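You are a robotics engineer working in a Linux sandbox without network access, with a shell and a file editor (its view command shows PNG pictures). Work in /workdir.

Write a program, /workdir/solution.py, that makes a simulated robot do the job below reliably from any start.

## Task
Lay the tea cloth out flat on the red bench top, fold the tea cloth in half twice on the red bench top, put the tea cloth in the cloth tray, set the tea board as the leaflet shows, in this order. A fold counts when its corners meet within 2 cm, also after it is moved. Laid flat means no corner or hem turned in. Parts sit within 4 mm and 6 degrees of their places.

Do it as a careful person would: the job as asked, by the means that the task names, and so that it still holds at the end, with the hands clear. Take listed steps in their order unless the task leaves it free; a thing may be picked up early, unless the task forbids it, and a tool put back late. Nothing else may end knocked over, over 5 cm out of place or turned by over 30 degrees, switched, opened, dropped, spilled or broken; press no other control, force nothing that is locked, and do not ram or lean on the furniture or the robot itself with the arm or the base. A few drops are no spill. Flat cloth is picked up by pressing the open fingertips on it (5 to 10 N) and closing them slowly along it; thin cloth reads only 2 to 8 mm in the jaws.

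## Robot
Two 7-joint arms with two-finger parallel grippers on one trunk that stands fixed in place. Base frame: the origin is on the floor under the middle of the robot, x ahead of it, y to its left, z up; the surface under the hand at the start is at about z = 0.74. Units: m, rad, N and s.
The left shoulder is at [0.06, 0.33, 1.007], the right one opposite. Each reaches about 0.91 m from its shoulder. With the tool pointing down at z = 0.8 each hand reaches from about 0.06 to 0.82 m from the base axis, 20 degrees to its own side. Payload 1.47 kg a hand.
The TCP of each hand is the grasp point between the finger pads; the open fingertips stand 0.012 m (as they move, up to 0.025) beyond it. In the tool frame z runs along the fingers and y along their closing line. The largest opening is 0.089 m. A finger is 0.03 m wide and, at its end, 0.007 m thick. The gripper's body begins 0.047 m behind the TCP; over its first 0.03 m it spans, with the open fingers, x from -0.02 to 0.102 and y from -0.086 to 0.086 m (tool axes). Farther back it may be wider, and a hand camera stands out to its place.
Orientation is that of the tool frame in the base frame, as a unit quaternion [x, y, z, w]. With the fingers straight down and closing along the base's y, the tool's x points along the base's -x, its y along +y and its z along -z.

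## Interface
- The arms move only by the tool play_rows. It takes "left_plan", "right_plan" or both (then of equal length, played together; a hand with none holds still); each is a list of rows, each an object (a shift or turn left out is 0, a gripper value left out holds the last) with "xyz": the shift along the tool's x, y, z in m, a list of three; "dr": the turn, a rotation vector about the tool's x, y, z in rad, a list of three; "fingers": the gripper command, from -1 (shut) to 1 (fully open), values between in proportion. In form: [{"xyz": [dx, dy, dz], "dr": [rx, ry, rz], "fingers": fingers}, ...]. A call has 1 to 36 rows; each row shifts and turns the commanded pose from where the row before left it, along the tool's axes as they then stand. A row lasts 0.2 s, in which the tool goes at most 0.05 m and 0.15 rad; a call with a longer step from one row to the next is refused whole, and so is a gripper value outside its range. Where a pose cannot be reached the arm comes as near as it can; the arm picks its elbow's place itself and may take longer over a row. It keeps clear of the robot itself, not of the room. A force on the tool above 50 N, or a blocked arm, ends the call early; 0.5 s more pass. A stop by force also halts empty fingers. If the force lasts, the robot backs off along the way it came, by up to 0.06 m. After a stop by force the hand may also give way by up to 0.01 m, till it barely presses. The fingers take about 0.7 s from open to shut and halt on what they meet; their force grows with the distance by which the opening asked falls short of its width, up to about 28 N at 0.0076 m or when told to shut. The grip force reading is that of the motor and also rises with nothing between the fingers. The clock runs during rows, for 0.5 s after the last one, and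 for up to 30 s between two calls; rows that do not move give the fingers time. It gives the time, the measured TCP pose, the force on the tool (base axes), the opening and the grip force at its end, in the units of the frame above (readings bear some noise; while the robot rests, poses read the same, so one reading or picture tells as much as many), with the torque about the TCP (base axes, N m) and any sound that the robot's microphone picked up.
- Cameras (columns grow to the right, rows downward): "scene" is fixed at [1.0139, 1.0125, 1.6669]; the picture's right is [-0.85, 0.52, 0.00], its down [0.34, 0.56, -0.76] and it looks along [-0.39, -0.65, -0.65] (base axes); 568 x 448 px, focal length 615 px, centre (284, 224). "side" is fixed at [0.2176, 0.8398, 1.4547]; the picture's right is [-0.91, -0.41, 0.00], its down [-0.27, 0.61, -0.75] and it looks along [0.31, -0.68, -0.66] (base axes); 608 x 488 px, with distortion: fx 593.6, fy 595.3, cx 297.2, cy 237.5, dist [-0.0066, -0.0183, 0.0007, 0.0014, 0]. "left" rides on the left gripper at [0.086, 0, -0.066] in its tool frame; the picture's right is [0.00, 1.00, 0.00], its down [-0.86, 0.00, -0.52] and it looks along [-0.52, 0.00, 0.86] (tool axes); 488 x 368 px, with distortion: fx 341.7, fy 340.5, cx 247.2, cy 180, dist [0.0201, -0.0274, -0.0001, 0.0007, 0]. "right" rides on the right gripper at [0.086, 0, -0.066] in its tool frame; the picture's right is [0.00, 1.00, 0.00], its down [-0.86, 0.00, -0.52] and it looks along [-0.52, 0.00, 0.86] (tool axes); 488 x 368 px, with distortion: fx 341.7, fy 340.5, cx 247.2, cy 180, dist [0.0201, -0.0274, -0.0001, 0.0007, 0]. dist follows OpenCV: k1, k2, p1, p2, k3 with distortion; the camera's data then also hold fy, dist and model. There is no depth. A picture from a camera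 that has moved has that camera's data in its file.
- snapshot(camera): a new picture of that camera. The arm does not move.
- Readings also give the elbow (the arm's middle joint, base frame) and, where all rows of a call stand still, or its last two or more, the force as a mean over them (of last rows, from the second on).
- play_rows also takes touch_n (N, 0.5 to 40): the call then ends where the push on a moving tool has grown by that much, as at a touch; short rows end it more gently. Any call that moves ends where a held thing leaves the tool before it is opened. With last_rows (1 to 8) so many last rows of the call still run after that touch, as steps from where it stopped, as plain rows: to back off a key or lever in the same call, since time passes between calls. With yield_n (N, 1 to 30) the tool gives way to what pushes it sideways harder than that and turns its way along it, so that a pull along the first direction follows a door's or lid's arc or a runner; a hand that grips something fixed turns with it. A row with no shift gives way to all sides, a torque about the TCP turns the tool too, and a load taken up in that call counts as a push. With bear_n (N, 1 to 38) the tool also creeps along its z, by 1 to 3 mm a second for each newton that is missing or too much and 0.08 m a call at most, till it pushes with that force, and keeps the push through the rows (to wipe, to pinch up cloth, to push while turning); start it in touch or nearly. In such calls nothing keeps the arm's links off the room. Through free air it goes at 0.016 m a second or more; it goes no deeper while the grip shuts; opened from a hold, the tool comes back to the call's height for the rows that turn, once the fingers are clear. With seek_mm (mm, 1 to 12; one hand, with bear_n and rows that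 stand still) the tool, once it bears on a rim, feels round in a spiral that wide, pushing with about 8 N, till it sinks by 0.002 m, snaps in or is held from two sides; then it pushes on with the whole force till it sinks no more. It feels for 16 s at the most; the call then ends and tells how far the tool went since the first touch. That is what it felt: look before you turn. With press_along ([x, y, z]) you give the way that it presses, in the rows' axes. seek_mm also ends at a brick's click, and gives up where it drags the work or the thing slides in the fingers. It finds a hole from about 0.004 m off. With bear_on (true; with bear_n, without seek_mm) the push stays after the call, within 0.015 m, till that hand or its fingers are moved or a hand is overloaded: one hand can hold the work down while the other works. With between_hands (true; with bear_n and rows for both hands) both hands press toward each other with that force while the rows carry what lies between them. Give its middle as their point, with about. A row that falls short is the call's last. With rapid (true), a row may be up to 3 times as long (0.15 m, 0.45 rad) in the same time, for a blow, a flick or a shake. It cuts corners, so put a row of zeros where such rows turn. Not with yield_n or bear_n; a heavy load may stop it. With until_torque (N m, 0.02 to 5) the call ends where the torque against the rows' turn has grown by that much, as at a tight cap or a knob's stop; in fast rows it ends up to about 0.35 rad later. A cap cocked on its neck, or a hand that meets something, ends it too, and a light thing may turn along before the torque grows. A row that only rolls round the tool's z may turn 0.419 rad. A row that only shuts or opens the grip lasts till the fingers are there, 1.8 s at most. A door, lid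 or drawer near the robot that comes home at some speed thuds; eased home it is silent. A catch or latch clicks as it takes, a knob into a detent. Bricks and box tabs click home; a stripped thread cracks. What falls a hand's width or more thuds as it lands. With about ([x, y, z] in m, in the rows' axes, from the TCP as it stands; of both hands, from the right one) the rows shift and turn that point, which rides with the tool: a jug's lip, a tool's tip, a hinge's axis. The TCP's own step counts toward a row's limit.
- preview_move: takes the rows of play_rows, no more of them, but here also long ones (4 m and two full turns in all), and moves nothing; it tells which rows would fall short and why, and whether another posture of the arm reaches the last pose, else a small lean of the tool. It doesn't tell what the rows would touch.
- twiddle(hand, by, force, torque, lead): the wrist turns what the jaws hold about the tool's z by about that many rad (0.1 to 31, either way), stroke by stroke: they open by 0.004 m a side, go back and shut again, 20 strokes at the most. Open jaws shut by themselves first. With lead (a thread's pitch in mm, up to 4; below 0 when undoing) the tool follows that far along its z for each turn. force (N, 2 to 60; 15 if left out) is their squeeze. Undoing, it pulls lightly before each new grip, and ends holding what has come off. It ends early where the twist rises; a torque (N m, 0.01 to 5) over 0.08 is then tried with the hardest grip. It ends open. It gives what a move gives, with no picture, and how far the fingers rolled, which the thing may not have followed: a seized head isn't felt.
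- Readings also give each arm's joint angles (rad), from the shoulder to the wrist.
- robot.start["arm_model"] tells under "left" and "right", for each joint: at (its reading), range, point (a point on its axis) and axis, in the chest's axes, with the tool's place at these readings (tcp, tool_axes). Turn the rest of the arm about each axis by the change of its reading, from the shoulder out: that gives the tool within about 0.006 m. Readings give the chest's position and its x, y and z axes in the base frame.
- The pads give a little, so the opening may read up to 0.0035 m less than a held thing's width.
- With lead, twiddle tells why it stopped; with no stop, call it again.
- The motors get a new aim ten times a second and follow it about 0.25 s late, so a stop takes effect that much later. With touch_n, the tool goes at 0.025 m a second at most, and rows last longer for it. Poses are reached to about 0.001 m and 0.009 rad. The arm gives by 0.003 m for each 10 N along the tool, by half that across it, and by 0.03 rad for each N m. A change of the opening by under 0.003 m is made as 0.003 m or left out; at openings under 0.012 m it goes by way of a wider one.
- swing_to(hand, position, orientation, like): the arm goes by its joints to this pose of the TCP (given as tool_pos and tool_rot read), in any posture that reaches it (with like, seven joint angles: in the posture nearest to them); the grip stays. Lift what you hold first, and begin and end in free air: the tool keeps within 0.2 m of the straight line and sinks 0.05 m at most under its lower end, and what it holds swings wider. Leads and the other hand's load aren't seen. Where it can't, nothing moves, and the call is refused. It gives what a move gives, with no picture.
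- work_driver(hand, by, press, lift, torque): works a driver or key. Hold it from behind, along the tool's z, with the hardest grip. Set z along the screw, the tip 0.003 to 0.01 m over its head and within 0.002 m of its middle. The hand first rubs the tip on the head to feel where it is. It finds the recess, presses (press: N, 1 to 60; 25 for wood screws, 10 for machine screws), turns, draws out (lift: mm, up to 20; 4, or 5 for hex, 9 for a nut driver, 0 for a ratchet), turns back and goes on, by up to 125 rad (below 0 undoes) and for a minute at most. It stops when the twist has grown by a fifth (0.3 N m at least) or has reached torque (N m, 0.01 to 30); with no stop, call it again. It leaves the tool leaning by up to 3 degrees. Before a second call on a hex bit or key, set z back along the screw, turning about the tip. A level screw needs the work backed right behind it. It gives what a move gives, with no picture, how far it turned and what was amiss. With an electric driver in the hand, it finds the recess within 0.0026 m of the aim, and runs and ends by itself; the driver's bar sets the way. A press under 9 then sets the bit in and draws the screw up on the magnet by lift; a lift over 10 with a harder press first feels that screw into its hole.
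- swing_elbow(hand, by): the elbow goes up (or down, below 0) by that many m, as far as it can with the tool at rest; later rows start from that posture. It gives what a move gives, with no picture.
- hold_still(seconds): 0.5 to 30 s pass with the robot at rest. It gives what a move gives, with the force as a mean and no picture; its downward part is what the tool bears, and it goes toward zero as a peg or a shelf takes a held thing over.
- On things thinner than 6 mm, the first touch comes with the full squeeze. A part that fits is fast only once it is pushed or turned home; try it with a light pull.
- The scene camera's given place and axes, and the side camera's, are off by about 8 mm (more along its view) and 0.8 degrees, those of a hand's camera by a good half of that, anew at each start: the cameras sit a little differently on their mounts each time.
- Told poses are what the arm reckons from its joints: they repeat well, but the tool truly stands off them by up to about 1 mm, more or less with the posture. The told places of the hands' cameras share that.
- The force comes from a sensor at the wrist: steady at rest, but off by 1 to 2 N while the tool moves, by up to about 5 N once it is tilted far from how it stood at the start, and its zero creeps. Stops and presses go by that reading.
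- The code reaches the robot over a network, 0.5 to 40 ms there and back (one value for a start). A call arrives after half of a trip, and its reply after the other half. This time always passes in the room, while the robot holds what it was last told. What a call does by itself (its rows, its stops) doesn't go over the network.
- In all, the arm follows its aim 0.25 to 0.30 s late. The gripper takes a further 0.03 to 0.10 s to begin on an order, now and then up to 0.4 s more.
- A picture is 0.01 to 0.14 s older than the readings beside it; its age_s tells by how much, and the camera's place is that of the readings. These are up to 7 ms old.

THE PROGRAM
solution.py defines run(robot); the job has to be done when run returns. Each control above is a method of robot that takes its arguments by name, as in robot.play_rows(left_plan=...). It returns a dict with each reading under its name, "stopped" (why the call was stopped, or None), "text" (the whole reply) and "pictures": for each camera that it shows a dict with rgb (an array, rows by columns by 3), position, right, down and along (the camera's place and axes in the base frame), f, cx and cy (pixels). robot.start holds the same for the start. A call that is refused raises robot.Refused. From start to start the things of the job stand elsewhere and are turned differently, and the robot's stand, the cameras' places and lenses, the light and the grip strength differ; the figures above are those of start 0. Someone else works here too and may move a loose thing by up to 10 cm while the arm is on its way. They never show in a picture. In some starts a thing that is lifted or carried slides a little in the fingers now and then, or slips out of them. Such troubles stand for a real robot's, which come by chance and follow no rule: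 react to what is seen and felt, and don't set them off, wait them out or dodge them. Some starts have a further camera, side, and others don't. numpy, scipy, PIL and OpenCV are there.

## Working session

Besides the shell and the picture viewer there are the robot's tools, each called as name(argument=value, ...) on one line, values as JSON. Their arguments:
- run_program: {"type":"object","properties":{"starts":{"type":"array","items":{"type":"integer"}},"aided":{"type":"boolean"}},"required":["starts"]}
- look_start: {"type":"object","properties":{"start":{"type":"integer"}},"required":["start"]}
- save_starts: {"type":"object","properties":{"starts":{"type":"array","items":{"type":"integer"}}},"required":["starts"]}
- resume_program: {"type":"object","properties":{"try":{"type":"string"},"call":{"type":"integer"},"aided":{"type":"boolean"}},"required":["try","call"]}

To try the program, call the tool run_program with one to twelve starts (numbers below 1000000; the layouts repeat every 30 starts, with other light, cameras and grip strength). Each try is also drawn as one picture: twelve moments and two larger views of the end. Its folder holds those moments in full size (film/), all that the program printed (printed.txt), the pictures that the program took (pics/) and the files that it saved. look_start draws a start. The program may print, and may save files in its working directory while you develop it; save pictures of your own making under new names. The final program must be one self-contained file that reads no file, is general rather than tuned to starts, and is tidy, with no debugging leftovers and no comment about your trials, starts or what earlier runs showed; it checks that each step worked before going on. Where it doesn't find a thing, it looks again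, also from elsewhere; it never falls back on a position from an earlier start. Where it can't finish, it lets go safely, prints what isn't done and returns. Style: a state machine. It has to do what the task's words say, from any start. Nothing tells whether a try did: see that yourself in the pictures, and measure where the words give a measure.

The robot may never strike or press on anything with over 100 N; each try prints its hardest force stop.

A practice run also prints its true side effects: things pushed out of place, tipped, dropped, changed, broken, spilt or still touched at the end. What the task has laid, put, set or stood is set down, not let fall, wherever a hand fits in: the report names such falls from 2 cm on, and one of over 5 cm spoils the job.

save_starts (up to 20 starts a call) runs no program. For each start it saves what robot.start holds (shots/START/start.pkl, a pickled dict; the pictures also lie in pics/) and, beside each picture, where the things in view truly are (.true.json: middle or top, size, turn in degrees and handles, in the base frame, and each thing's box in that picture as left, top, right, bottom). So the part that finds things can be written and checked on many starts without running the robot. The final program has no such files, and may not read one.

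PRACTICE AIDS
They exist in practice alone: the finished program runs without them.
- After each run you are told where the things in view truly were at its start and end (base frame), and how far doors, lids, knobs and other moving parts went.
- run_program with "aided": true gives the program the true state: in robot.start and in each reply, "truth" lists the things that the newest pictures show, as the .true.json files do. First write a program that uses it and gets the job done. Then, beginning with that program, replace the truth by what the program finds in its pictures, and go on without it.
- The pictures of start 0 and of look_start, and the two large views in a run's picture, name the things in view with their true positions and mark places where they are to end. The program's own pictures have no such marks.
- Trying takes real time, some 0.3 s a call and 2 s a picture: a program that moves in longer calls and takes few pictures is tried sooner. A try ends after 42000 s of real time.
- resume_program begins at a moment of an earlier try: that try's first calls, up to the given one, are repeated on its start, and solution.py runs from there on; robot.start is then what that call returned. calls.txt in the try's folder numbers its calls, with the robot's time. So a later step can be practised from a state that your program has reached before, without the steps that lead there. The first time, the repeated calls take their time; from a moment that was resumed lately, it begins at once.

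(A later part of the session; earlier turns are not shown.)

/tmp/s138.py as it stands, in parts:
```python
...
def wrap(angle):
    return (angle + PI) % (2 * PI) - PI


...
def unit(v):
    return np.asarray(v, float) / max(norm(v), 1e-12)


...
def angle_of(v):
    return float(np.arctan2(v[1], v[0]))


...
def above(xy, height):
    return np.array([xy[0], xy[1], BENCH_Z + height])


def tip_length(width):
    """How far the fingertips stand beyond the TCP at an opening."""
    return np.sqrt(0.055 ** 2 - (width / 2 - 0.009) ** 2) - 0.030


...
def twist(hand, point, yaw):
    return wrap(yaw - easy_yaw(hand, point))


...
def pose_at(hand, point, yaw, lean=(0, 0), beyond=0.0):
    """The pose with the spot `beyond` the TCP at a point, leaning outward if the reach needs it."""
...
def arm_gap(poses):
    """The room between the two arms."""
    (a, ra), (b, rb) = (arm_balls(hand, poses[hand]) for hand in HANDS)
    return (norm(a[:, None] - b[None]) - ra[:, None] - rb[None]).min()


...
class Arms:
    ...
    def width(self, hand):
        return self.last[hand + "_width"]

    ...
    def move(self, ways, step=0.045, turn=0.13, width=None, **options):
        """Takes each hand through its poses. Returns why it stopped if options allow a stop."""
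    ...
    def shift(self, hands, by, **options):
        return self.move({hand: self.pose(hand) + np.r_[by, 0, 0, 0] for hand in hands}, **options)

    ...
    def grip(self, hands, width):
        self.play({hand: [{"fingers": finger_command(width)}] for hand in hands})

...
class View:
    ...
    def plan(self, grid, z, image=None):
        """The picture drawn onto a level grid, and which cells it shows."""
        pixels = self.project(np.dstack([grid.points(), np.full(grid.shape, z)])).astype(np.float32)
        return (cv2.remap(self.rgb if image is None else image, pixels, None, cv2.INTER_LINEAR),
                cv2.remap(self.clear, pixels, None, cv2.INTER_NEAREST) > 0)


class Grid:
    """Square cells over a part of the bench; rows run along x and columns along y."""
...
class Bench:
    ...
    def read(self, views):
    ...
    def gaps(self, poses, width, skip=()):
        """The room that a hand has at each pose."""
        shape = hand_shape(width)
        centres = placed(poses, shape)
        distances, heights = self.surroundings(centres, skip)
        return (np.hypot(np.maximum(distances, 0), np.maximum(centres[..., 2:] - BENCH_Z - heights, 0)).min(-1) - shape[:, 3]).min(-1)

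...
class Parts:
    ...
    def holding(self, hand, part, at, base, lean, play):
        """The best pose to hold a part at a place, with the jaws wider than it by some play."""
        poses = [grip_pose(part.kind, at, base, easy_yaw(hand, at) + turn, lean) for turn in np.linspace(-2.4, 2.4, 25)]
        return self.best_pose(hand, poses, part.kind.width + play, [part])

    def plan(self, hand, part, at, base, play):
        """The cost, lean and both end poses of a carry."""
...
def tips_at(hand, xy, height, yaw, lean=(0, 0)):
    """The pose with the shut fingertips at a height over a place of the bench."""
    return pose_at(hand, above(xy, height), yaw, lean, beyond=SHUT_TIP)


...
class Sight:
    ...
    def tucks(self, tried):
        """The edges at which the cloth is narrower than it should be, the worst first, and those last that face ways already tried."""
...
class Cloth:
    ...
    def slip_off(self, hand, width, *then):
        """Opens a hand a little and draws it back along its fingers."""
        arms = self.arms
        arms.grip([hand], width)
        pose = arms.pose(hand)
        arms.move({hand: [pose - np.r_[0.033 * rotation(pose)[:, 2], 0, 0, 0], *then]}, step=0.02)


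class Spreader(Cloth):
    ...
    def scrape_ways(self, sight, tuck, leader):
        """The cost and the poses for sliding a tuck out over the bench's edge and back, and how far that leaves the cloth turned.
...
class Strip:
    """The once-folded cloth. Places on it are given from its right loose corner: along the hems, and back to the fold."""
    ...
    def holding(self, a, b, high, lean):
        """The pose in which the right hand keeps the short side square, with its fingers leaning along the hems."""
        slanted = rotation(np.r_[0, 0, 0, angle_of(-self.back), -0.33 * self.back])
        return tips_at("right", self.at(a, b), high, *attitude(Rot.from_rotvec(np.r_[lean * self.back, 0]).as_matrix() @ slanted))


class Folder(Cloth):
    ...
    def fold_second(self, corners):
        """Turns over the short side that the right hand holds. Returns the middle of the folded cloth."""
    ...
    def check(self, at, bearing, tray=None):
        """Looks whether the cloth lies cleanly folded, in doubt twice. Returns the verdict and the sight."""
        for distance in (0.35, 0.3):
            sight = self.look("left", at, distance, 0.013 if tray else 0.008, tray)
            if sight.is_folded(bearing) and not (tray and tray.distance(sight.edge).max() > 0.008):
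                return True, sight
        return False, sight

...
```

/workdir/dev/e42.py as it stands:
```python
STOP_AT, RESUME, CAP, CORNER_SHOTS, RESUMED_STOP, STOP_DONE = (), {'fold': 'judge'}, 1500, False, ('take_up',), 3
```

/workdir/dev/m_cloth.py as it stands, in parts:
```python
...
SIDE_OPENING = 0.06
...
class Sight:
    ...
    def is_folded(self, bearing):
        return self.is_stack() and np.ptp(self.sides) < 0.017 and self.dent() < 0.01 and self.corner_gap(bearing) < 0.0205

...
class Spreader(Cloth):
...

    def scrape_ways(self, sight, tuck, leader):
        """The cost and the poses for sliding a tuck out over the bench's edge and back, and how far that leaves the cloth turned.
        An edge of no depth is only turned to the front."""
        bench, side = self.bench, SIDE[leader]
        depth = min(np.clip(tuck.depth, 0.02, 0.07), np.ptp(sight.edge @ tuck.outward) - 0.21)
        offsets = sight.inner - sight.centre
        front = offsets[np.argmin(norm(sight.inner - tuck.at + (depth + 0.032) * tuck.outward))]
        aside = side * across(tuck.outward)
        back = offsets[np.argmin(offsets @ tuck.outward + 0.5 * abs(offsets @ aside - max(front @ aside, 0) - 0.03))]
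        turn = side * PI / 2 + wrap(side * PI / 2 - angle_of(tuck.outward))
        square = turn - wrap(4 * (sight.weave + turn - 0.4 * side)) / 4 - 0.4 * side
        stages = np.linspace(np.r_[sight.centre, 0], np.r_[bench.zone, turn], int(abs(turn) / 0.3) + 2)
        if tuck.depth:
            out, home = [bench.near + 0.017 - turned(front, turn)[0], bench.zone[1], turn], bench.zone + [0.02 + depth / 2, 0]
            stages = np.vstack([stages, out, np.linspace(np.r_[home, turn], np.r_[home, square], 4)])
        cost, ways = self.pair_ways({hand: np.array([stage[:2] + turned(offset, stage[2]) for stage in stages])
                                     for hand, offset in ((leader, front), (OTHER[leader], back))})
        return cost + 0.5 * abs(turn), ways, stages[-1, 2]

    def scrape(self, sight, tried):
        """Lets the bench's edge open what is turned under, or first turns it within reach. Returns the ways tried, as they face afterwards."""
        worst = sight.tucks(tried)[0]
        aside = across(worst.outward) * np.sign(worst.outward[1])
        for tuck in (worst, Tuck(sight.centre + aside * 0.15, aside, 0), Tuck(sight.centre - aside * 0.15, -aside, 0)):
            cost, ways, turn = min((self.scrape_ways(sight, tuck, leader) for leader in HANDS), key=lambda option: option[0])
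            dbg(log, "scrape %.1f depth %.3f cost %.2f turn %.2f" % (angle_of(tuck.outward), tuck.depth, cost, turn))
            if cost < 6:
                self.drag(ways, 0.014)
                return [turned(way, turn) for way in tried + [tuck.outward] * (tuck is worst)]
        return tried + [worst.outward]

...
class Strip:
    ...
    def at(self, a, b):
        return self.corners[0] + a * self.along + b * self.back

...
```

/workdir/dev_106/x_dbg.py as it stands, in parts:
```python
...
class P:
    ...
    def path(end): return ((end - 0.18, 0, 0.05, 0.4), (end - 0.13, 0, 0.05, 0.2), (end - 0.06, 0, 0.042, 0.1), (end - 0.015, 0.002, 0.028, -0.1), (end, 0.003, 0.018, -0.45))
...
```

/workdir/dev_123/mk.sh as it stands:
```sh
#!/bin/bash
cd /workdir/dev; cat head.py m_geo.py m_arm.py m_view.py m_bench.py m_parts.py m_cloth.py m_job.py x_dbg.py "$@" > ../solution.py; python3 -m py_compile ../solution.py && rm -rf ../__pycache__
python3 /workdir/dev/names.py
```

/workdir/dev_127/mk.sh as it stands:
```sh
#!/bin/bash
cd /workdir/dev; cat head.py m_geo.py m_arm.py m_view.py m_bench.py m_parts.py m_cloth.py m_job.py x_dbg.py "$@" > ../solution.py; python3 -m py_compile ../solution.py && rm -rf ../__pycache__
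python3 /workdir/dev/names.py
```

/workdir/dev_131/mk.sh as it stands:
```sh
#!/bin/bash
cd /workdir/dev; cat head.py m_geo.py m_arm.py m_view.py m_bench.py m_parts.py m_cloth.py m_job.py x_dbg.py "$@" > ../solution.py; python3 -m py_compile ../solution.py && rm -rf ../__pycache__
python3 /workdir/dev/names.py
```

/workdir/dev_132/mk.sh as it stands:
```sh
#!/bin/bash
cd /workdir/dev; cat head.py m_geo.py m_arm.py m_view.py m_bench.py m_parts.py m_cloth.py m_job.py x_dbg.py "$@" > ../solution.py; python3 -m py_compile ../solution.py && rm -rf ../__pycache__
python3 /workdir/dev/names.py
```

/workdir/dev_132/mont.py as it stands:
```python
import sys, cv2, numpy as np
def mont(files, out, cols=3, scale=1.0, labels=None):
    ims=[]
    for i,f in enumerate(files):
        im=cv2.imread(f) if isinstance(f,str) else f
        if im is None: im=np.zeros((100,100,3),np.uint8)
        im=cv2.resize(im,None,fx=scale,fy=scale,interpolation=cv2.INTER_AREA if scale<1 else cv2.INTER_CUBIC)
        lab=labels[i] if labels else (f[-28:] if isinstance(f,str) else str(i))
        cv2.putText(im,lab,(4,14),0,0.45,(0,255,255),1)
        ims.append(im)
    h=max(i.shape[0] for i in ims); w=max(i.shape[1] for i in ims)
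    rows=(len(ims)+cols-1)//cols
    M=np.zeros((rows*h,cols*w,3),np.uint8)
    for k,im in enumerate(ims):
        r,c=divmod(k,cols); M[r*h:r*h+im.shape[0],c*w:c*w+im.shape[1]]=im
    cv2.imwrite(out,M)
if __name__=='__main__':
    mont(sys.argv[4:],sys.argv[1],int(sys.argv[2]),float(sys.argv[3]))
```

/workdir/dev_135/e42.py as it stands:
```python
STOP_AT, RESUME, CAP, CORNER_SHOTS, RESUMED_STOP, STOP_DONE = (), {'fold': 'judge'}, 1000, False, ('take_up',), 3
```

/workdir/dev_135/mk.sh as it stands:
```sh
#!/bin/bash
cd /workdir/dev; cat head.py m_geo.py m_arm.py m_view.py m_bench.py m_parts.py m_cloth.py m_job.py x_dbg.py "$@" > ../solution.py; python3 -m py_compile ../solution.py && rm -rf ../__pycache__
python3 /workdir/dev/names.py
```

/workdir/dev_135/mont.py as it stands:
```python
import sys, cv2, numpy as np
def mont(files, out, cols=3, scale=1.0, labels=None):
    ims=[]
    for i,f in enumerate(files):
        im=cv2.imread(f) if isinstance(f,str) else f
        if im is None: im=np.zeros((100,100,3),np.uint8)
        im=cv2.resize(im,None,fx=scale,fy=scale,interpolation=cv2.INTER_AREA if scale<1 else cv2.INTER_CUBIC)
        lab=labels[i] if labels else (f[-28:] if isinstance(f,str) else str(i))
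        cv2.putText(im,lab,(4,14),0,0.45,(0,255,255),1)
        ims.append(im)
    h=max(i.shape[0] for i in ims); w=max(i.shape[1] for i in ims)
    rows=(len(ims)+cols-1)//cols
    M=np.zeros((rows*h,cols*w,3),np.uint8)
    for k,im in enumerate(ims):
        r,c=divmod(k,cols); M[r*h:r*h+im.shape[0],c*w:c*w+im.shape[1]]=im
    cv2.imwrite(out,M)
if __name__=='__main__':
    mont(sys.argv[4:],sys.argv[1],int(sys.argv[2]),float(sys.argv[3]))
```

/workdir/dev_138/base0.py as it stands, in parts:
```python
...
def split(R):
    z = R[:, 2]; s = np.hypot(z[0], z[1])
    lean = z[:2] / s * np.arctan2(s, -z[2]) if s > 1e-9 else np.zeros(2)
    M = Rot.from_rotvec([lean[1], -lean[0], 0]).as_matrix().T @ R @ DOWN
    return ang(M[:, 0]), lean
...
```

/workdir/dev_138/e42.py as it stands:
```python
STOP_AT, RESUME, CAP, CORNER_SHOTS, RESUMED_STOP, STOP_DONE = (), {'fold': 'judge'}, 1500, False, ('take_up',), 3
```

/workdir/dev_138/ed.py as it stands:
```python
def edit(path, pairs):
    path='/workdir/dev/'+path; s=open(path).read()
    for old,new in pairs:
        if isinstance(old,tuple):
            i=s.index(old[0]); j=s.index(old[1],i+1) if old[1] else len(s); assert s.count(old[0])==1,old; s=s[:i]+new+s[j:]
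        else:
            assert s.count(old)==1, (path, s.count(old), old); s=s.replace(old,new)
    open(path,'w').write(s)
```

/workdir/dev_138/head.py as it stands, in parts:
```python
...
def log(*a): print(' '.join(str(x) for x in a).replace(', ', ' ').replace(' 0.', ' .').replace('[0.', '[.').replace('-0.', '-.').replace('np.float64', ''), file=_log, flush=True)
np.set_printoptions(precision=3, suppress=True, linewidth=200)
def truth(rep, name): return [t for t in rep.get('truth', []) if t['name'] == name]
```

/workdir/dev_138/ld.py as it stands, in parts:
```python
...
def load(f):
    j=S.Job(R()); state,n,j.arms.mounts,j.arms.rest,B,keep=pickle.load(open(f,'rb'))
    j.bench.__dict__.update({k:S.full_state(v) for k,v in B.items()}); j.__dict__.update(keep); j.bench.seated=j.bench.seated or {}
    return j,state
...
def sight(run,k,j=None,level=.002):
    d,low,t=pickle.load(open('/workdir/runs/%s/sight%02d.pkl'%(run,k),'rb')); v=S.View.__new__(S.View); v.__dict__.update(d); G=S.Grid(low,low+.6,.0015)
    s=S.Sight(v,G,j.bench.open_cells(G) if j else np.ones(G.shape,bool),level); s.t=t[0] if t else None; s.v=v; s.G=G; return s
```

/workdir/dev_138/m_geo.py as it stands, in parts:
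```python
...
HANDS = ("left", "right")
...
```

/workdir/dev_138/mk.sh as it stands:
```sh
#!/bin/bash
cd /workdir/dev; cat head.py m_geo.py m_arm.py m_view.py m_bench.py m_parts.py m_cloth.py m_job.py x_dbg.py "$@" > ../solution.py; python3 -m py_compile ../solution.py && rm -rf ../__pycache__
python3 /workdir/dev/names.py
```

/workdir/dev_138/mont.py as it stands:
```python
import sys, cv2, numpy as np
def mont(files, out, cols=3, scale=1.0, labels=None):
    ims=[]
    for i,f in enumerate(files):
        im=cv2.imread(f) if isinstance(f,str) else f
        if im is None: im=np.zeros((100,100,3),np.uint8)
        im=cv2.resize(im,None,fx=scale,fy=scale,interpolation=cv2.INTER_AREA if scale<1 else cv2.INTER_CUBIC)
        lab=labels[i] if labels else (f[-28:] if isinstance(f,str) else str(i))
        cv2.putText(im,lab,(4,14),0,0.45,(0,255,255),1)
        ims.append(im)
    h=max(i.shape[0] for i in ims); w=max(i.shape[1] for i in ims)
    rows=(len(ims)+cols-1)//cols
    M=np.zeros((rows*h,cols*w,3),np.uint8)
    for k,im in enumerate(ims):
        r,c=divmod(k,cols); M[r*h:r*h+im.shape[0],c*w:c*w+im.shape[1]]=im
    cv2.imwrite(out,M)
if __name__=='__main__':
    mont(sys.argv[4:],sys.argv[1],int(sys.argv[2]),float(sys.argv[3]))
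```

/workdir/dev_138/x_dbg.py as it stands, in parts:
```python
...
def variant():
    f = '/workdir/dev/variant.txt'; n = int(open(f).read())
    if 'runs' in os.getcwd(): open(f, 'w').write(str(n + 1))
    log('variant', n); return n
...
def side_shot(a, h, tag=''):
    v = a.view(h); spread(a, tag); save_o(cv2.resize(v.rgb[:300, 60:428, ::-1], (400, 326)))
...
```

View /workdir/view/a.png

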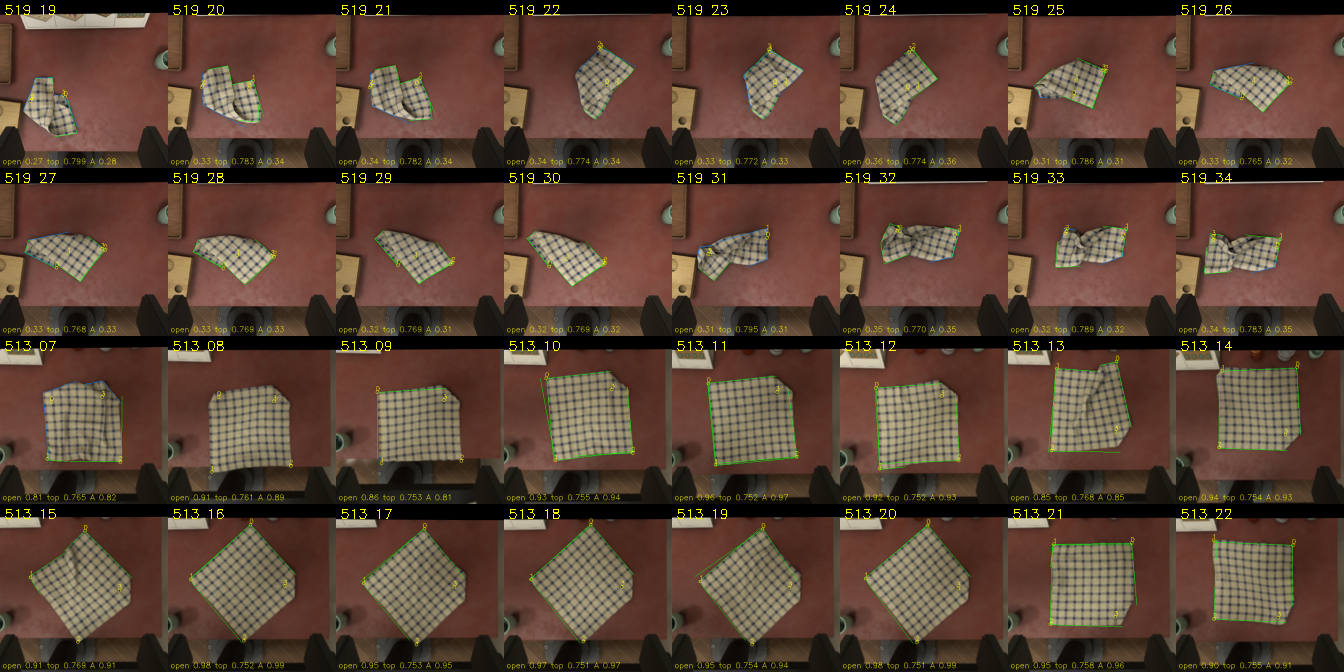

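```bash
cd /workdir; grep -n "zone" runs/141_start513/log.txt; sed -n '/  o9 sides/,$p' runs/141_start513/log.txt | grep "^  o\|scrape\|^tucks\|TROUBLE\|SHORT" | uniq | cut -c1-150; python3 - <<'E'
import sys; sys.path.insert(0,'/workdir/dev')
from ld import *
from mont import mont
F=[];L=[]
for k in (9,11,12,14,16,17,20,21):
    s=sight('141_start513',k); c=np.array(s.t['own_corners'][3]); G=S.Grid(c[:2]-.07,c[:2]+.07,.0005); im=s.v.plan(G,.744)[0][::-1,::-1,::-1].copy(); cv2.circle(im,(140,140),3,(0,255,255),1); F.append(im); L.append('%d z%.3f'%(k,c[2]))
mont(F,'/workdir/view/a.png',4,1,L)
E
```

```text
5:zone [ .455 -.14 ] near .275 far .635 parts 8
  o9 sides [235 294 254 282] area .813 cuts [ 1  1 25  2] dent 20 true (0.86 array([241 259 287 227]) array([389 322]))
tucks [(13 -1.5 12) (32 -.8 69) (16 -.5 75) (22 .1 43) (14 1.6 15) (85 3.1 57)]
> scrape call 392 t 802.8 wall 1598
tucks [(13 -1.5 12) (32 -.8 69) (16 -.5 75) (22 .1 43) (14 1.6 15) (85 3.1 57)]
scrape 3.1 depth .057 cost .30 turn -.07
  o10 sides [296 285 286 277] area .939 cuts [ 4  6 35  2] dent 27 true (0.93 array([237 294 277 238]) array([407 323]))
tucks [(13 -1.5 11) (44 -.8 56) (11 -.4 38) (21 1.8 21)]
  o11 sides [298 293 285 284] area .972 cuts [ 6  5 27  3] dent 22 true (0.96 array([248 291 290 241]) array([410 340]))
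tucks [(42 -.7 42)]
  o12 sides [292 287 274 280] area .928 cuts [10  5 27  4] dent 22 true (0.92 array([237 288 283 237]) array([393 340]))
tucks [(13 3.0 27) (9 -3.0 9) (42 -1.5 41) (42 -.6 42) (40 1.6 40)]
> scrape call 456 t 969.8 wall 1911
tucks [(13 3.0 27) (9 -3.0 9) (42 -1.5 41) (42 -.6 42) (40 1.6 40)]
scrape -1.5 depth .041 cost 1.55 turn -1.73
  o13 sides [294 291 284 227] area .853 cuts [11 28  7  5] dent 23 true (0.85 array([251 214 294 238]) array([394 307]))
tucks [(32 3.1 32) (23 -3.0 23) (10 -2.7 17) (42 -2.1 88) (24 .1 19) (23 1.4 88) (57 1.5 83) (9 1.7 9)]
  o14 sides [285 284 282 290] area .933 cuts [32  4 20  5] dent 23 true (0.94 array([244 267 274 242]) array([400 320]))
tucks [(43 -2.3 60) (13 -1.5 13) (11 -.0 11) (27 1.0 57) (17 3.0 19) (10 3.1 10)]
> scrape call 498 t 1078.7 wall 2106
tucks [(43 -2.3 60) (13 -1.5 13) (11 -.0 11) (27 1.0 57) (4 3.0 19) (2 3.1 10)]
scrape -2.3 depth .060 cost 19.13 turn -.02
scrape 2.4 depth .000 cost .62 turn .73
  o15 sides [289 284 286 268] area .907 cuts [19 32  2 11] dent 25 true (0.91 array([247 255 287 236]) array([399 321]))
tucks [(22 -3.1 38) (9 -2.2 25) (45 -1.5 58) (33 -.8 33) (23 2.0 30)]
  o16 sides [299 285 289 299] area .986 cuts [12 28  4  9] dent 21 true (0.98 array([251 290 290 242]) array([415 336]))
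tucks [(10 -3.1 15) (43 -1.6 45) (15 2.1 15)]
> scrape call 536 t 1176.2 wall 2271
tucks [(10 -3.1 15) (43 -1.6 45) (15 2.1 15)]
scrape -1.6 depth .045 cost 13.61 turn -.73
scrape -3.1 depth .000 cost .16 turn -.02
  o17 sides [297 286 280 295] area .951 cuts [25 32  5  9] dent 24 true (0.95 array([234 290 289 245]) array([413 324]))
tucks [(29 -3.1 36) (46 -1.6 54) (11 .6 11) (19 2.1 19)]
  o18 sides [298 288 285 298] area .973 cuts [14 26  9  8] dent 21 true (0.97 array([249 289 290 240]) array([419 326]))
tucks [(10 -3.1 12) (10 -1.9 42) (39 -1.5 54) (21 2.1 25)]
> scrape call 575 t 1274.0 wall 2420
tucks [(2 -3.1 12) (10 -1.9 42) (39 -1.5 54) (21 2.1 25)]
scrape -1.5 depth .054 cost 16.90 turn -.73
scrape -3.1 depth .000 cost .02 turn -.03
  o19 sides [297 284 280 292] area .942 cuts [26 29  7  8] dent 24 true (0.95 array([230 290 291 243]) array([414 319]))
tucks [(30 -3.1 35) (15 -2.4 13) (45 -1.6 60) (17 .5 17) (21 2.1 26)]
  o20 sides [300 287 287 301] area .987 cuts [16 25  7  8] dent 21 true (0.98 array([250 291 292 242]) array([419 332]))
tucks [(14 -3.0 14) (13 -1.9 36) (37 -1.6 48) (9 .9 19) (16 2.1 16)]
  o21 sides [278 291 298 289] area .959 cuts [14 12  5  6] dent 17 true (0.95 array([271 278 286 233]) array([411 340]))
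tucks [(49 -2.0 54) (11 .1 11) (26 1.3 34) (12 -3.1 12)]
  o22 sides [271 284 289 282] area .908 cuts [18  6 10  4] dent 18 true (0.9 array([264 285 281 229]) array([386 361]))
tucks [(41 -2.0 43) (41 -.1 41) (21 1.5 21) (8 1.6 9) (42 3.0 42)]
> scrape call 658 t 1485.9 wall 2824
tucks [(41 -2.0 43) (41 -.1 41) (21 1.5 21) (8 1.6 9) (42 3.0 42)]
scrape 3.0 depth .042 cost .50 turn -.03
clock 11:12:19
```

View /workdir/view/a.png

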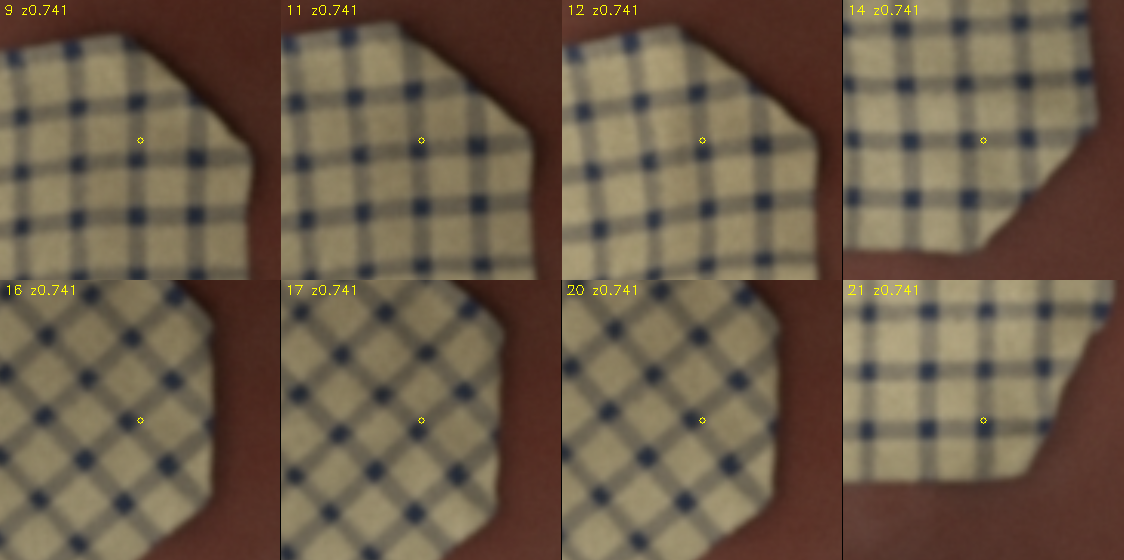

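```bash
cd /workdir; dev/mk.sh e42.py; cat > /tmp/t2.py <<'E'
import sys; sys.path.insert(0,'/workdir/dev')
from ld import *
np.set_printoptions(precision=2,suppress=True,linewidth=160)
run='141_start513'
for t,k in((1078.7,14),(1176.2,16)):
    j,st=load('/workdir/runs/%s/state%.1f.pkl'%(run,t)); s=sight(run,k,j); b=j.bench
    print([(p.kind.name,p.at) for p in b.loose],b.leaflet,b.ends)
    for l in S.HANDS:
        cost,ways,turn=j.spreader.scrape_ways(s,s.tucks([])[0],l)
        print(k,l,cost); print(np.hstack([ways['left'],ways['right']]))
        print('armgap',np.array([100*S.arm_gap(dict(zip(S.HANDS,p))) for p in zip(ways['left'],ways['right'])]))
        for h in S.HANDS: print(h,'gap',100*b.gaps(ways[h],.014),'tw',np.array([S.twist(h,p,p[3]) for p in ways[h]]))
E
cd /tmp; python3 t2.py
```

```text
clock 11:12:29
[('cup', array([0.34, 0.4 ])), ('cup', array([0.38, 0.32])), ('strainer', array([ 0.72, -0.22])), ('lid', array([0.36, 0.22])), ('cup', array([ 0.72, -0.32])), ('caddy', array([ 0.72, -0.12])), ('pot', array([0.34, 0.14])), ('cup', array([0.54, 0.78]))] Box(centre=array([0.75, 0.21]), yaw=np.float64(-1.6231562043547265), size=array([0.42, 0.19])) [-0.41  0.98]
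tucks [(43 -2.3 60) (13 -1.5 13) (11 -.0 11) (27 1.0 57) (17 3.0 19) (10 3.1 10)]
14 left 46.869983867900444
[[ 0.48 -0.18  0.77  1.71  0.16 -0.01  0.65 -0.03  0.77 -2.93 -0.16  0.01]
 [ 0.44 -0.17  0.77  1.43  0.16 -0.08  0.65 -0.07  0.77 -3.21 -0.16  0.08]
 [ 0.41 -0.15  0.77  1.15  0.14 -0.13  0.63 -0.12  0.77 -3.49 -0.14  0.13]
 [ 0.38 -0.14  0.77  0.87  0.09 -0.16  0.61 -0.16  0.77  2.52 -0.09  0.16]
 [ 0.29 -0.14  0.77  0.87  0.09 -0.16  0.52 -0.16  0.77  2.52 -0.09  0.16]
 [ 0.43 -0.14  0.77  0.87  0.09 -0.16  0.66 -0.16  0.77  2.52 -0.09  0.16]
 [ 0.43 -0.12  0.77  0.62  0.06 -0.17  0.64 -0.2   0.77  2.26 -0.06  0.17]
 [ 0.44 -0.1   0.77  0.37  0.02 -0.17  0.63 -0.23  0.77  2.01 -0.02  0.17]
 [ 0.45 -0.09  0.77  0.12 -0.   -0.15  0.6  -0.26  0.77  1.76  0.    0.15]]
armgap [-5.02 -2.45  2.48  7.02  8.51  6.04  9.17 11.86 12.12]
left gap [18.5  22.31 20.83 18.66 19.16 19.6  18.12 17.16 16.16] tw [-0.55 -0.79 -1.04 -1.3  -1.16 -1.37 -1.64 -1.92 -2.2 ]
right gap [-1.89  0.34 -0.18  1.47  8.01  1.33  2.04  3.26  6.4 ] tw [-0.26 -0.48 -0.7  -0.92 -0.97 -0.9  -1.09 -1.3  -1.51]
tucks [(43 -2.3 60) (13 -1.5 13) (11 -.0 11) (27 1.0 57) (17 3.0 19) (10 3.1 10)]
14 right 19.129160663318682
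[[ 0.61 -0.01  0.77 -3.72 -0.02 -0.17  0.48 -0.18  0.77 -0.58  0.02  0.17]
 [ 0.61 -0.04  0.77 -4.   -0.05 -0.18  0.44 -0.17  0.77 -0.86  0.05  0.18]
 [ 0.61 -0.08  0.77 -4.28 -0.09 -0.18  0.41 -0.15  0.77 -1.14  0.09  0.18]
 [ 0.6  -0.12  0.77 -4.56 -0.14 -0.16  0.38 -0.14  0.77 -1.42  0.14  0.16]
 [ 0.51 -0.12  0.77 -4.56 -0.14 -0.16  0.29 -0.14  0.77 -1.42  0.14  0.16]
 [ 0.65 -0.12  0.77 -4.56 -0.03 -0.24  0.43 -0.14  0.77 -1.42  0.14  0.16]
 [ 0.64 -0.08  0.77 -4.29 -0.09 -0.18  0.43 -0.16  0.77 -1.15  0.09  0.18]
 [ 0.62 -0.05  0.77 -4.01 -0.05 -0.19  0.44 -0.18  0.77 -0.87  0.05  0.19]
 [ 0.59 -0.02  0.77 -3.74 -0.02 -0.17  0.45 -0.19  0.77 -0.6   0.02  0.17]]
armgap [9.35 9.37 9.38 9.38 9.38 8.87 9.38 9.37 9.35]
left gap [-0.06 -0.58  1.54  4.94 11.56  1.07  0.46 -0.25  2.07] tw [-0.03 -0.27 -0.5  -0.72 -0.63 -0.77 -0.52 -0.27 -0.01]
right gap [18.32 20.96 18.11 15.67 16.76 16.64 18.88 21.71 20.6 ] tw [2.21 1.87 1.53 1.18 1.03 1.24 1.56 1.88 2.2 ]
[('cup', array([0.34, 0.4 ])), ('cup', array([0.38, 0.32])), ('strainer', array([ 0.72, -0.22])), ('lid', array([0.36, 0.22])), ('cup', array([ 0.72, -0.32])), ('caddy', array([ 0.72, -0.12])), ('pot', array([0.34, 0.14])), ('cup', array([0.54, 0.78]))] Box(centre=array([0.75, 0.21]), yaw=np.float64(-1.6231562043547265), size=array([0.42, 0.19])) [-0.41  0.98]
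tucks [(10 -3.1 15) (43 -1.6 45) (15 2.1 15)]
16 left 47.67520601447082
[[ 0.47 -0.22  0.77  0.01  0.01  0.01  0.49  0.04  0.77 -3.63 -0.01 -0.01]
 [ 0.5  -0.22  0.77  0.31 -0.04  0.    0.44  0.04  0.77 -3.34  0.04 -0.  ]
 [ 0.52 -0.21  0.77  0.6  -0.06 -0.04  0.39  0.02  0.77 -3.04  0.07  0.03]
 [ 0.54 -0.19  0.77  0.89 -0.08 -0.07  0.35 -0.01  0.77 -2.75  0.08  0.07]
 [ 0.55 -0.17  0.77  1.19 -0.07 -0.12  0.32 -0.05  0.77 -2.46  0.07  0.12]
 [ 0.56 -0.14  0.77  1.48 -0.03 -0.14  0.31 -0.1   0.77 -2.16  0.03  0.14]
 [ 0.56 -0.12  0.77 -4.51  0.01 -0.15  0.3  -0.15  0.77 -1.87 -0.01  0.15]
 [ 0.55 -0.09  0.77 -4.22  0.05 -0.13  0.32 -0.2   0.77 -1.58 -0.05  0.13]
 [ 0.54 -0.07  0.77 -3.92  0.07 -0.09  0.34 -0.24  0.77 -1.28 -0.07  0.09]
 [ 0.51 -0.05  0.77 -3.63  0.06 -0.05  0.38 -0.27  0.77 -0.99 -0.06  0.05]
 [ 0.49 -0.04  0.77 -3.34  0.04 -0.02  0.42 -0.3   0.77 -0.7  -0.04  0.02]
 [ 0.46 -0.04  0.77 -3.04 -0.   -0.01  0.47 -0.3   0.77 -0.4   0.    0.01]
 [ 0.43 -0.05  0.77 -2.75 -0.04 -0.02  0.51 -0.29  0.77 -0.11  0.04  0.02]
 [ 0.41 -0.06  0.77 -2.46 -0.06 -0.06  0.56 -0.27  0.77  0.18  0.06  0.06]
 [ 0.38 -0.08  0.77 -2.16 -0.06 -0.1   0.59 -0.24  0.77  0.48  0.06  0.1 ]
 [ 0.37 -0.11  0.77 -1.87 -0.04 -0.13  0.61 -0.2   0.77  0.77  0.04  0.13]
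 [ 0.36 -0.13  0.77 -1.58 -0.   -0.15  0.62 -0.15  0.77  1.06  0.    0.15]
 [ 0.29 -0.13  0.77 -1.58 -0.   -0.15  0.55 -0.15  0.77  1.06  0.    0.15]
 [ 0.4  -0.13  0.77 -1.58 -0.   -0.15  0.66 -0.15  0.77  1.06  0.    0.15]
 [ 0.41 -0.11  0.77 -1.82 -0.03 -0.14  0.66 -0.19  0.77  0.83  0.03  0.14]
 [ 0.42 -0.09  0.77 -2.05 -0.06 -0.11  0.64 -0.23  0.77  0.59  0.06  0.11]
 [ 0.43 -0.07  0.77 -2.29 -0.07 -0.08  0.62 -0.26  0.77  0.35  0.07  0.08]]
armgap [-9.07 -9.98 -8.27 -4.84  2.42  8.12 12.19 12.53 12.5  12.47 12.43 12.4  12.39 12.38 11.07  8.73  5.39  6.61  4.63  7.55  9.99 11.8 ]
left gap [18.76 16.   13.6  11.13 10.2   8.98  9.03  8.5   8.6   9.31  7.9   8.45 10.82 13.62 12.09 11.32 12.66 13.12 13.66 13.14 13.92 12.61] tw [-2.2  -1.94 -1.68 -1.42 -1.17 -0.9  -0.64 -0.37 -0.08  0.21  0.52  0.85  1.18  1.53  1.88  2.22  2.56  2.67  2.49  2.23  1.95  1.68]
right gap [ 6.06  7.91  6.1   8.69 10.95 13.57 17.37 21.56 25.71 27.21 23.92 20.15 16.55 12.51  8.18  4.98  4.87 10.89  1.96  1.15  2.84  6.62] tw [-1.2  -0.97 -0.71 -0.44 -0.13  0.23  0.64  1.09  1.55  1.98  2.35  2.67  2.95 -3.07 -2.83 -2.6  -2.38 -2.43 -2.36 -2.54 -2.73 -2.92]
tucks [(10 -3.1 15) (43 -1.6 45) (15 2.1 15)]
16 right 13.60806566636683
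[[ 0.48  0.04  0.77 -2.62  0.01 -0.01  0.47 -0.22  0.77  3.02 -0.01  0.01]
 [ 0.52  0.03  0.77 -2.88  0.04 -0.02  0.44 -0.21  0.77  2.76 -0.04  0.02]
 [ 0.56  0.01  0.77 -3.15  0.06 -0.05  0.42 -0.21  0.77  2.49 -0.06  0.05]
 [ 0.59 -0.02  0.77 -3.41  0.07 -0.09  0.4  -0.19  0.77  2.23 -0.07  0.09]
 [ 0.61 -0.06  0.77 -3.68  0.05 -0.12  0.38 -0.17  0.77  1.96 -0.05  0.12]
 [ 0.62 -0.1   0.77 -3.94  0.02 -0.15  0.37 -0.15  0.77  1.7  -0.02  0.15]
 [ 0.62 -0.15  0.77  2.07  0.01 -0.17  0.36 -0.13  0.77  1.43  0.02  0.15]
 [ 0.55 -0.15  0.77  2.07 -0.02 -0.15  0.29 -0.13  0.77  1.43  0.02  0.15]
 [ 0.66 -0.15  0.77  2.07  0.13 -0.27  0.4  -0.13  0.77  1.43  0.02  0.15]
 [ 0.66 -0.1   0.77 -3.92  0.04 -0.16  0.41 -0.16  0.77  1.72 -0.02  0.15]
 [ 0.64 -0.06  0.77 -3.64  0.05 -0.12  0.42 -0.18  0.77  2.01 -0.05  0.12]
 [ 0.61 -0.02  0.77 -3.35  0.07 -0.08  0.43 -0.2   0.77  2.29 -0.07  0.08]]
armgap [12.62 12.59 12.58 12.58 12.58 12.05  8.91 10.17  8.11 11.88 12.58 12.58]
left gap [ 6.98  2.95  0.1   1.42  2.07  2.85  3.73  9.08  0.14  1.75 -0.01  0.52] tw [ 1.12  0.83  0.56  0.31  0.08 -0.14 -0.36 -0.29 -0.4  -0.16  0.09  0.36]
right gap [11.94 14.92 18.42 22.08 25.65 24.05 21.93 22.28 22.49 24.4  21.84 18.46] tw [-0.38 -0.67 -0.98 -1.3  -1.63 -1.96 -2.29 -2.41 -2.23 -1.88 -1.53 -1.18]
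```

```bash
cd /workdir/dev; python3 - <<'E'
from ed import edit
edit('m_cloth.py',[
("    def scrape_ways(self, sight, tuck, leader):","    def scrape_ways(self, sight, tuck, leader, inset):"),
("        An edge of no depth is only turned to the front.","        An edge of no depth is only turned to the front. The inset brings the hand at the far side nearer, where room is short."),
("max(front @ aside, 0) - 0.03))]\n","max(front @ aside, 0) - 0.03))]\n        back = back + inset * unit(front - back)\n"),
("        return cost + 0.5 * abs(turn), ways, stages[-1, 2]","        return cost + 0.5 * abs(turn) + 30 * inset, ways, stages[-1, 2]"),
("            cost, ways, turn = min((self.scrape_ways(sight, tuck, leader) for leader in HANDS), key=lambda option: option[0])",
 "            cost, ways, turn = min((self.scrape_ways(sight, tuck, *how) for how in product(HANDS, (0, 0.035, 0.07))), key=lambda option: option[0])"),
("np.ptp(self.sides) < 0.017 and","self.sides.max() < 0.158 and np.ptp(self.sides) < 0.025 and"),
])
E
grep -n -A2 "def is_folded" m_cloth.py; ./mk.sh e42.py; cat > scr.py <<'E'
import sys,re,time; sys.path.insert(0,'/workdir/dev')
from ld import *
S.log=lambda *a:None; n=0
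for d in sorted(glob.glob('/workdir/runs/1[34][0-9]_*')):
    try: txt=open(d+'/log.txt').read()
    except: continue
    run=d.split('/')[-1]
    for m in re.finditer(r'  o(\d+) sides.*\n(?:[^>].*\n)*> scrape call \d+ t (\S+).*\n.*\nscrape (\S+) depth (\S+) cost (\S+)',txt):
        n+=1
        if float(m.group(5))<2.5: continue
        j,st=load('%s/state%s.pkl'%(d,m.group(2))); s=sight(run,int(m.group(1)),j)
        tk=min(s.tucks([]),key=lambda t:abs(S.wrap(S.angle_of(t.outward)-float(m.group(3))))); t0=time.time()
        print(run,m.group(1),m.group(3),m.group(5),[[round(float(j.spreader.scrape_ways(s,tk,l,i)[0]),1) for i in (0,.035,.07)] for l in S.HANDS],'%.1fs'%(time.time()-t0))
print(n)
E
cd /tmp; python3 /workdir/dev/scr.py
```

```text
208:    def is_folded(self, bearing):
209-        return self.is_stack() and self.sides.max() < 0.158 and np.ptp(self.sides) < 0.025 and self.dent() < 0.01 and self.corner_gap(bearing) < 0.0205
210-
clock 11:12:42
131_start365 9 -.0 2.61 [[2.6, 3.7, 4.7], [2.6, 3.5, 5.9]] 1.0s
131_start365 13 -.2 2.71 [[2.7, 3.8, 11.8], [7.0, 11.7, 13.1]] 1.1s
131_start399 9 -.3 9.63 [[12.8, 11.4, 13.6], [9.6, 14.3, 15.7]] 0.9s
132_start405 43 -1.4 12.41 [[41.6, 44.2, 45.7], [12.4, 3.0, 4.7]] 0.9s
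132_start405 47 -2.4 22.81 [[42.7, 22.9, 18.1], [22.8, 2.3, 3.1]] 0.6s
132_start405 49 -1.7 23.15 [[49.9, 32.4, 31.0], [23.2, 2.7, 3.7]] 0.7s
132_start405 52 -1.7 25.92 [[58.2, 41.1, 30.0], [25.9, 7.5, 3.7]] 0.6s
132_start405 54 -1.6 21.05 [[48.3, 31.4, 30.6], [21.1, 2.7, 3.6]] 0.9s
136_start447 10 -.1 2.65 [[2.7, 3.7, 4.8], [4.3, 3.5, 4.5]] 1.5s
136_start447 12 .7 45.52 [[45.5, 32.3, 4.3], [49.9, 34.2, 8.9]] 1.4s
136_start447 15 1.5 41.77 [[41.8, 26.3, 3.8], [75.3, 57.0, 42.9]] 1.5s
136_start447 17 1.6 41.74 [[41.7, 27.1, 3.8], [68.8, 50.0, 28.3]] 0.7s
136_start447 19 1.5 44.16 [[44.2, 29.0, 3.8], [76.8, 57.8, 41.3]] 1.0s
136_start447 21 1.5 45.73 [[45.7, 30.6, 3.8], [78.3, 59.3, 41.0]] 1.1s
141_start513 14 -2.3 19.13 [[46.9, 33.1, 10.5], [19.1, 4.0, 3.3]] 0.6s
141_start513 16 -1.6 13.61 [[47.7, 48.9, 49.3], [13.6, 2.6, 3.6]] 1.1s
141_start513 18 -1.5 16.90 [[51.7, 50.2, 50.9], [16.9, 2.8, 3.7]] 1.8s
56
```

```bash
cd /workdir; cat > dev/e56.py <<'E'
STOP_AT, RESUME, CAP, CORNER_SHOTS, RESUMED_STOP = (), {}, 600, False, ()
def on_resume(job):
    arms, self = job.arms, job.folder
    v = variant()
    strip = Strip(np.array([[.349, -.206], [.349, .092]])); along, back, at = strip.along, strip.back, strip.at
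    def ridge(a, b, high, lean=0.4): return tips_at("left", at(a, b), high, angle_of(-along), -0.5 * along - lean * back)
    def side(a, high=0.026, b=0.077, roll=1.2): return pose_at("right", above(at(a, b), high), angle_of(-back) + roll, 1.1 * along, tip_length(SIDE_OPENING))
    tries = [[(.036, .032, .08, 1.2), (.036, .026, .077, .95), (.045, .032, .08, 1.2)], [(.036, .026, .077, .95), (.045, .026, .077, .95)], [(.036, .026, .077, 1.2)]][v]
    for depth, *how in tries:
        arms.grip(["right"], SIDE_OPENING)
        arms.move({"right": side(-0.015)}, step=0.01, rapid=False)
        arms.move({"right": side(-0.035, 0.04)}, width=SIDE_OPENING)
        arms.move({"right": [side(-0.015, *how), side(depth, *how)]}, step=0.01)
        arms.grip(["right"], 0); st(arms, "side %s %s" % (depth, how), ["right"]); side_shot(arms, "right", "shut")
        if 0.0018 < arms.width("right") < 0.005: break
    arms.move({"right": strip.holding(depth - 0.005, 0.055, 0.026, 0.7), "left": ridge(0.077, 0.122, 0.018, 0.6)}, step=0.01)
    self.slip_off("left", 0.02, ridge(0.177, 0.14, 0.15, 0))
    arms.shift(["right"], np.r_[-0.015 * along, 0], step=0.01)
    p = self.fold_second(strip.corners); log(self.check(p, 0)[0])
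    raise SystemExit
E
echo 0 > dev/variant.txt; dev/mk.sh e56.py
```

```text
(no output)
```

resume_program(try="141_start519", call=417, aided=true)

```text
start 519: the program ran to its end; ended at 914 s after 29 calls; force stops 0; side effects: none; picture: runs/143_start519/film.png
truly, at the start (base frame, m): tea cloth middle [0.506, -0.036, 0.763], its own corners [[0.491, 0.062, 0.741], [0.457, -0.034, 0.751], [0.448, -0.115, 0.741], [0.588, -0.014, 0.743]], 20% lying open; red bench top top [0.725, 0.03, 0.74], turned -90.0 degrees; tray top [0.672, 0.292, 0.745], turned -91.0 degrees; tea board middle [0.442, 0.287, 0.751], turned -98.0 degrees; brewing pot middle [0.67, -0.285, 0.771], turned -132.0 degrees; leaf caddy middle [0.587, -0.145, 0.772], turned -177.0 degrees; tasting cup middle [0.496, -0.534, 0.759], turned 5.0 degrees; tasting cup middle [0.412, -0.312, 0.759], turned 139.0 degrees; tasting cup middle [0.693, -0.416, 0.759], turned -79.0 degrees; tasting cup middle [0.489, -0.395, 0.759], turned -146.0 degrees; tea strainer middle [0.415, -0.159, 0.762], turned -159.0 degrees; pot lid middle [0.408, 0.048, 0.755], turned 124.0 degrees; cloth tray middle [0.672, 0.292, 0.749], turned -91.0 degrees
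truly, at the end (base frame, m): tea cloth middle [0.421, -0.008, 0.744], its own corners [[0.356, 0.066, 0.744], [0.354, 0.06, 0.746], [0.354, 0.066, 0.741], [0.354, 0.066, 0.743]], 26% lying open; red bench top top [0.725, 0.03, 0.74], turned -90.0 degrees; tray top [0.672, 0.292, 0.745], turned -91.0 degrees; tea board middle [0.442, 0.287, 0.751], turned -98.0 degrees; brewing pot middle [0.645, -0.34, 0.771], turned -126.0 degrees; leaf caddy middle [0.659, 0.499, 0.772], turned -119.0 degrees; tasting cup middle [0.496, -0.534, 0.759], turned 5.0 degrees; tasting cup middle [0.405, -0.422, 0.759], turned 122.0 degrees; tasting cup middle [0.693, -0.416, 0.759], turned -79.0 degrees; tasting cup middle [0.554, -0.41, 0.759], turned -146.0 degrees; tea strainer middle [0.559, 0.499, 0.762], turned -34.0 degrees; pot lid middle [0.461, 0.48, 0.755], turned 163.0 degrees
```

resume_program(try="141_start519", call=417, aided=true)

```text
start 519: the program ran to its end; ended at 914 s after 29 calls; force stops 0; side effects: none; picture: runs/144_start519/film.png
truly, at the start (base frame, m): tea cloth middle [0.506, -0.036, 0.763], its own corners [[0.491, 0.062, 0.741], [0.457, -0.034, 0.751], [0.448, -0.115, 0.741], [0.588, -0.014, 0.743]], 20% lying open; red bench top top [0.725, 0.03, 0.74], turned -90.0 degrees; tray top [0.672, 0.292, 0.745], turned -91.0 degrees; tea board middle [0.442, 0.287, 0.751], turned -98.0 degrees; brewing pot middle [0.67, -0.285, 0.771], turned -132.0 degrees; leaf caddy middle [0.587, -0.145, 0.772], turned -177.0 degrees; tasting cup middle [0.496, -0.534, 0.759], turned 5.0 degrees; tasting cup middle [0.412, -0.312, 0.759], turned 139.0 degrees; tasting cup middle [0.693, -0.416, 0.759], turned -79.0 degrees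; tasting cup middle [0.489, -0.395, 0.759], turned -146.0 degrees; tea strainer middle [0.415, -0.159, 0.762], turned -159.0 degrees; pot lid middle [0.408, 0.048, 0.755], turned 124.0 degrees; cloth tray middle [0.672, 0.292, 0.749], turned -91.0 degrees
truly, at the end (base frame, m): tea cloth middle [0.423, -0.007, 0.744], its own corners [[0.357, 0.068, 0.744], [0.354, 0.061, 0.747], [0.355, 0.065, 0.741], [0.355, 0.065, 0.743]], 25% lying open; red bench top top [0.725, 0.03, 0.74], turned -90.0 degrees; tray top [0.672, 0.292, 0.745], turned -91.0 degrees; tea board middle [0.442, 0.287, 0.751], turned -98.0 degrees; brewing pot middle [0.645, -0.34, 0.771], turned -126.0 degrees; leaf caddy middle [0.659, 0.499, 0.772], turned -119.0 degrees; tasting cup middle [0.496, -0.534, 0.759], turned 5.0 degrees; tasting cup middle [0.405, -0.422, 0.759], turned 122.0 degrees; tasting cup middle [0.693, -0.416, 0.759], turned -79.0 degrees; tasting cup middle [0.554, -0.41, 0.759], turned -146.0 degrees; tea strainer middle [0.559, 0.499, 0.762], turned -34.0 degrees; pot lid middle [0.461, 0.48, 0.755], turned 163.0 degrees
```

resume_program(try="141_start519", call=417, aided=true)

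```text
start 519: the program ran to its end; ended at 915 s after 29 calls; force stops 0; side effects: none; picture: runs/145_start519/film.png
truly, at the start (base frame, m): tea cloth middle [0.506, -0.036, 0.763], its own corners [[0.491, 0.062, 0.741], [0.457, -0.034, 0.751], [0.448, -0.115, 0.741], [0.588, -0.014, 0.743]], 20% lying open; red bench top top [0.725, 0.03, 0.74], turned -90.0 degrees; tray top [0.672, 0.292, 0.745], turned -91.0 degrees; tea board middle [0.442, 0.287, 0.751], turned -98.0 degrees; brewing pot middle [0.67, -0.285, 0.771], turned -132.0 degrees; leaf caddy middle [0.587, -0.145, 0.772], turned -177.0 degrees; tasting cup middle [0.496, -0.534, 0.759], turned 5.0 degrees; tasting cup middle [0.412, -0.312, 0.759], turned 139.0 degrees; tasting cup middle [0.693, -0.416, 0.759], turned -79.0 degrees; tasting cup middle [0.489, -0.395, 0.759], turned -146.0 degrees; tea strainer middle [0.415, -0.159, 0.762], turned -159.0 degrees; pot lid middle [0.408, 0.048, 0.755], turned 124.0 degrees; cloth tray middle [0.672, 0.292, 0.749], turned -91.0 degrees
truly, at the end (base frame, m): tea cloth middle [0.422, -0.007, 0.744], its own corners [[0.357, 0.066, 0.744], [0.356, 0.06, 0.747], [0.353, 0.065, 0.741], [0.353, 0.065, 0.743]], 24% lying open; red bench top top [0.725, 0.03, 0.74], turned -90.0 degrees; tray top [0.672, 0.292, 0.745], turned -91.0 degrees; tea board middle [0.442, 0.287, 0.751], turned -98.0 degrees; brewing pot middle [0.645, -0.34, 0.771], turned -126.0 degrees; leaf caddy middle [0.659, 0.499, 0.772], turned -119.0 degrees; tasting cup middle [0.496, -0.534, 0.759], turned 5.0 degrees; tasting cup middle [0.405, -0.422, 0.759], turned 122.0 degrees; tasting cup middle [0.693, -0.416, 0.759], turned -79.0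 degrees; tasting cup middle [0.554, -0.41, 0.759], turned -146.0 degrees; tea strainer middle [0.559, 0.499, 0.762], turned -34.0 degrees; pot lid middle [0.461, 0.48, 0.755], turned 163.0 degrees
```

```bash
cd /workdir; for r in 143 144 145; do echo == $r; grep "side \|chord\|   max2d\|notch\|True\|False\|rror" runs/${r}_start519/log.txt | cut -c1-150; done; python3 - <<'E'
import sys,glob; sys.path.insert(0,'dev'); from mont import mont
F=[];
for r in (143,144,145):
    f=sorted(glob.glob('runs/%d_start519/o*.png'%r)); F+=[f[0]]+f[-4:] if len(f)>4 else [f[0]]+f
mont(F,'view/a.png',5,0.6,[f[5:8]+' '+f[-6:-4] for f in F])
E
```

```text
== 143
   side .036 [.032 .08 1.2] | r [ .429 -.166  .77 ] w0.0032 
chord .060 tip to far end .254 length .307
      max2d 6 max3d 8 [[1 2 4] [-1 -5 6] [-1 2 1] [-1 2 3]] top .76
notch .006
True
== 144
   side .036 [.026 .077 .95] | r [ .426 -.166  .765] w0.0032 
chord .051 tip to far end .255 length .306
      max2d 8 max3d 8 [[2 3 4] [-1 -4 7] [0 0 1] [0 0 3]] top .758
notch .008
True
== 145
   side .036 [.026 .077 1.2] | r [ .425 -.166  .764] w0.0028 
chord .054 tip to far end .254 length .306
      max2d 6 max3d 8 [[2 2 4] [1 -4 7] [-2 1 1] [-2 1 3]] top .761
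notch .006
True
```

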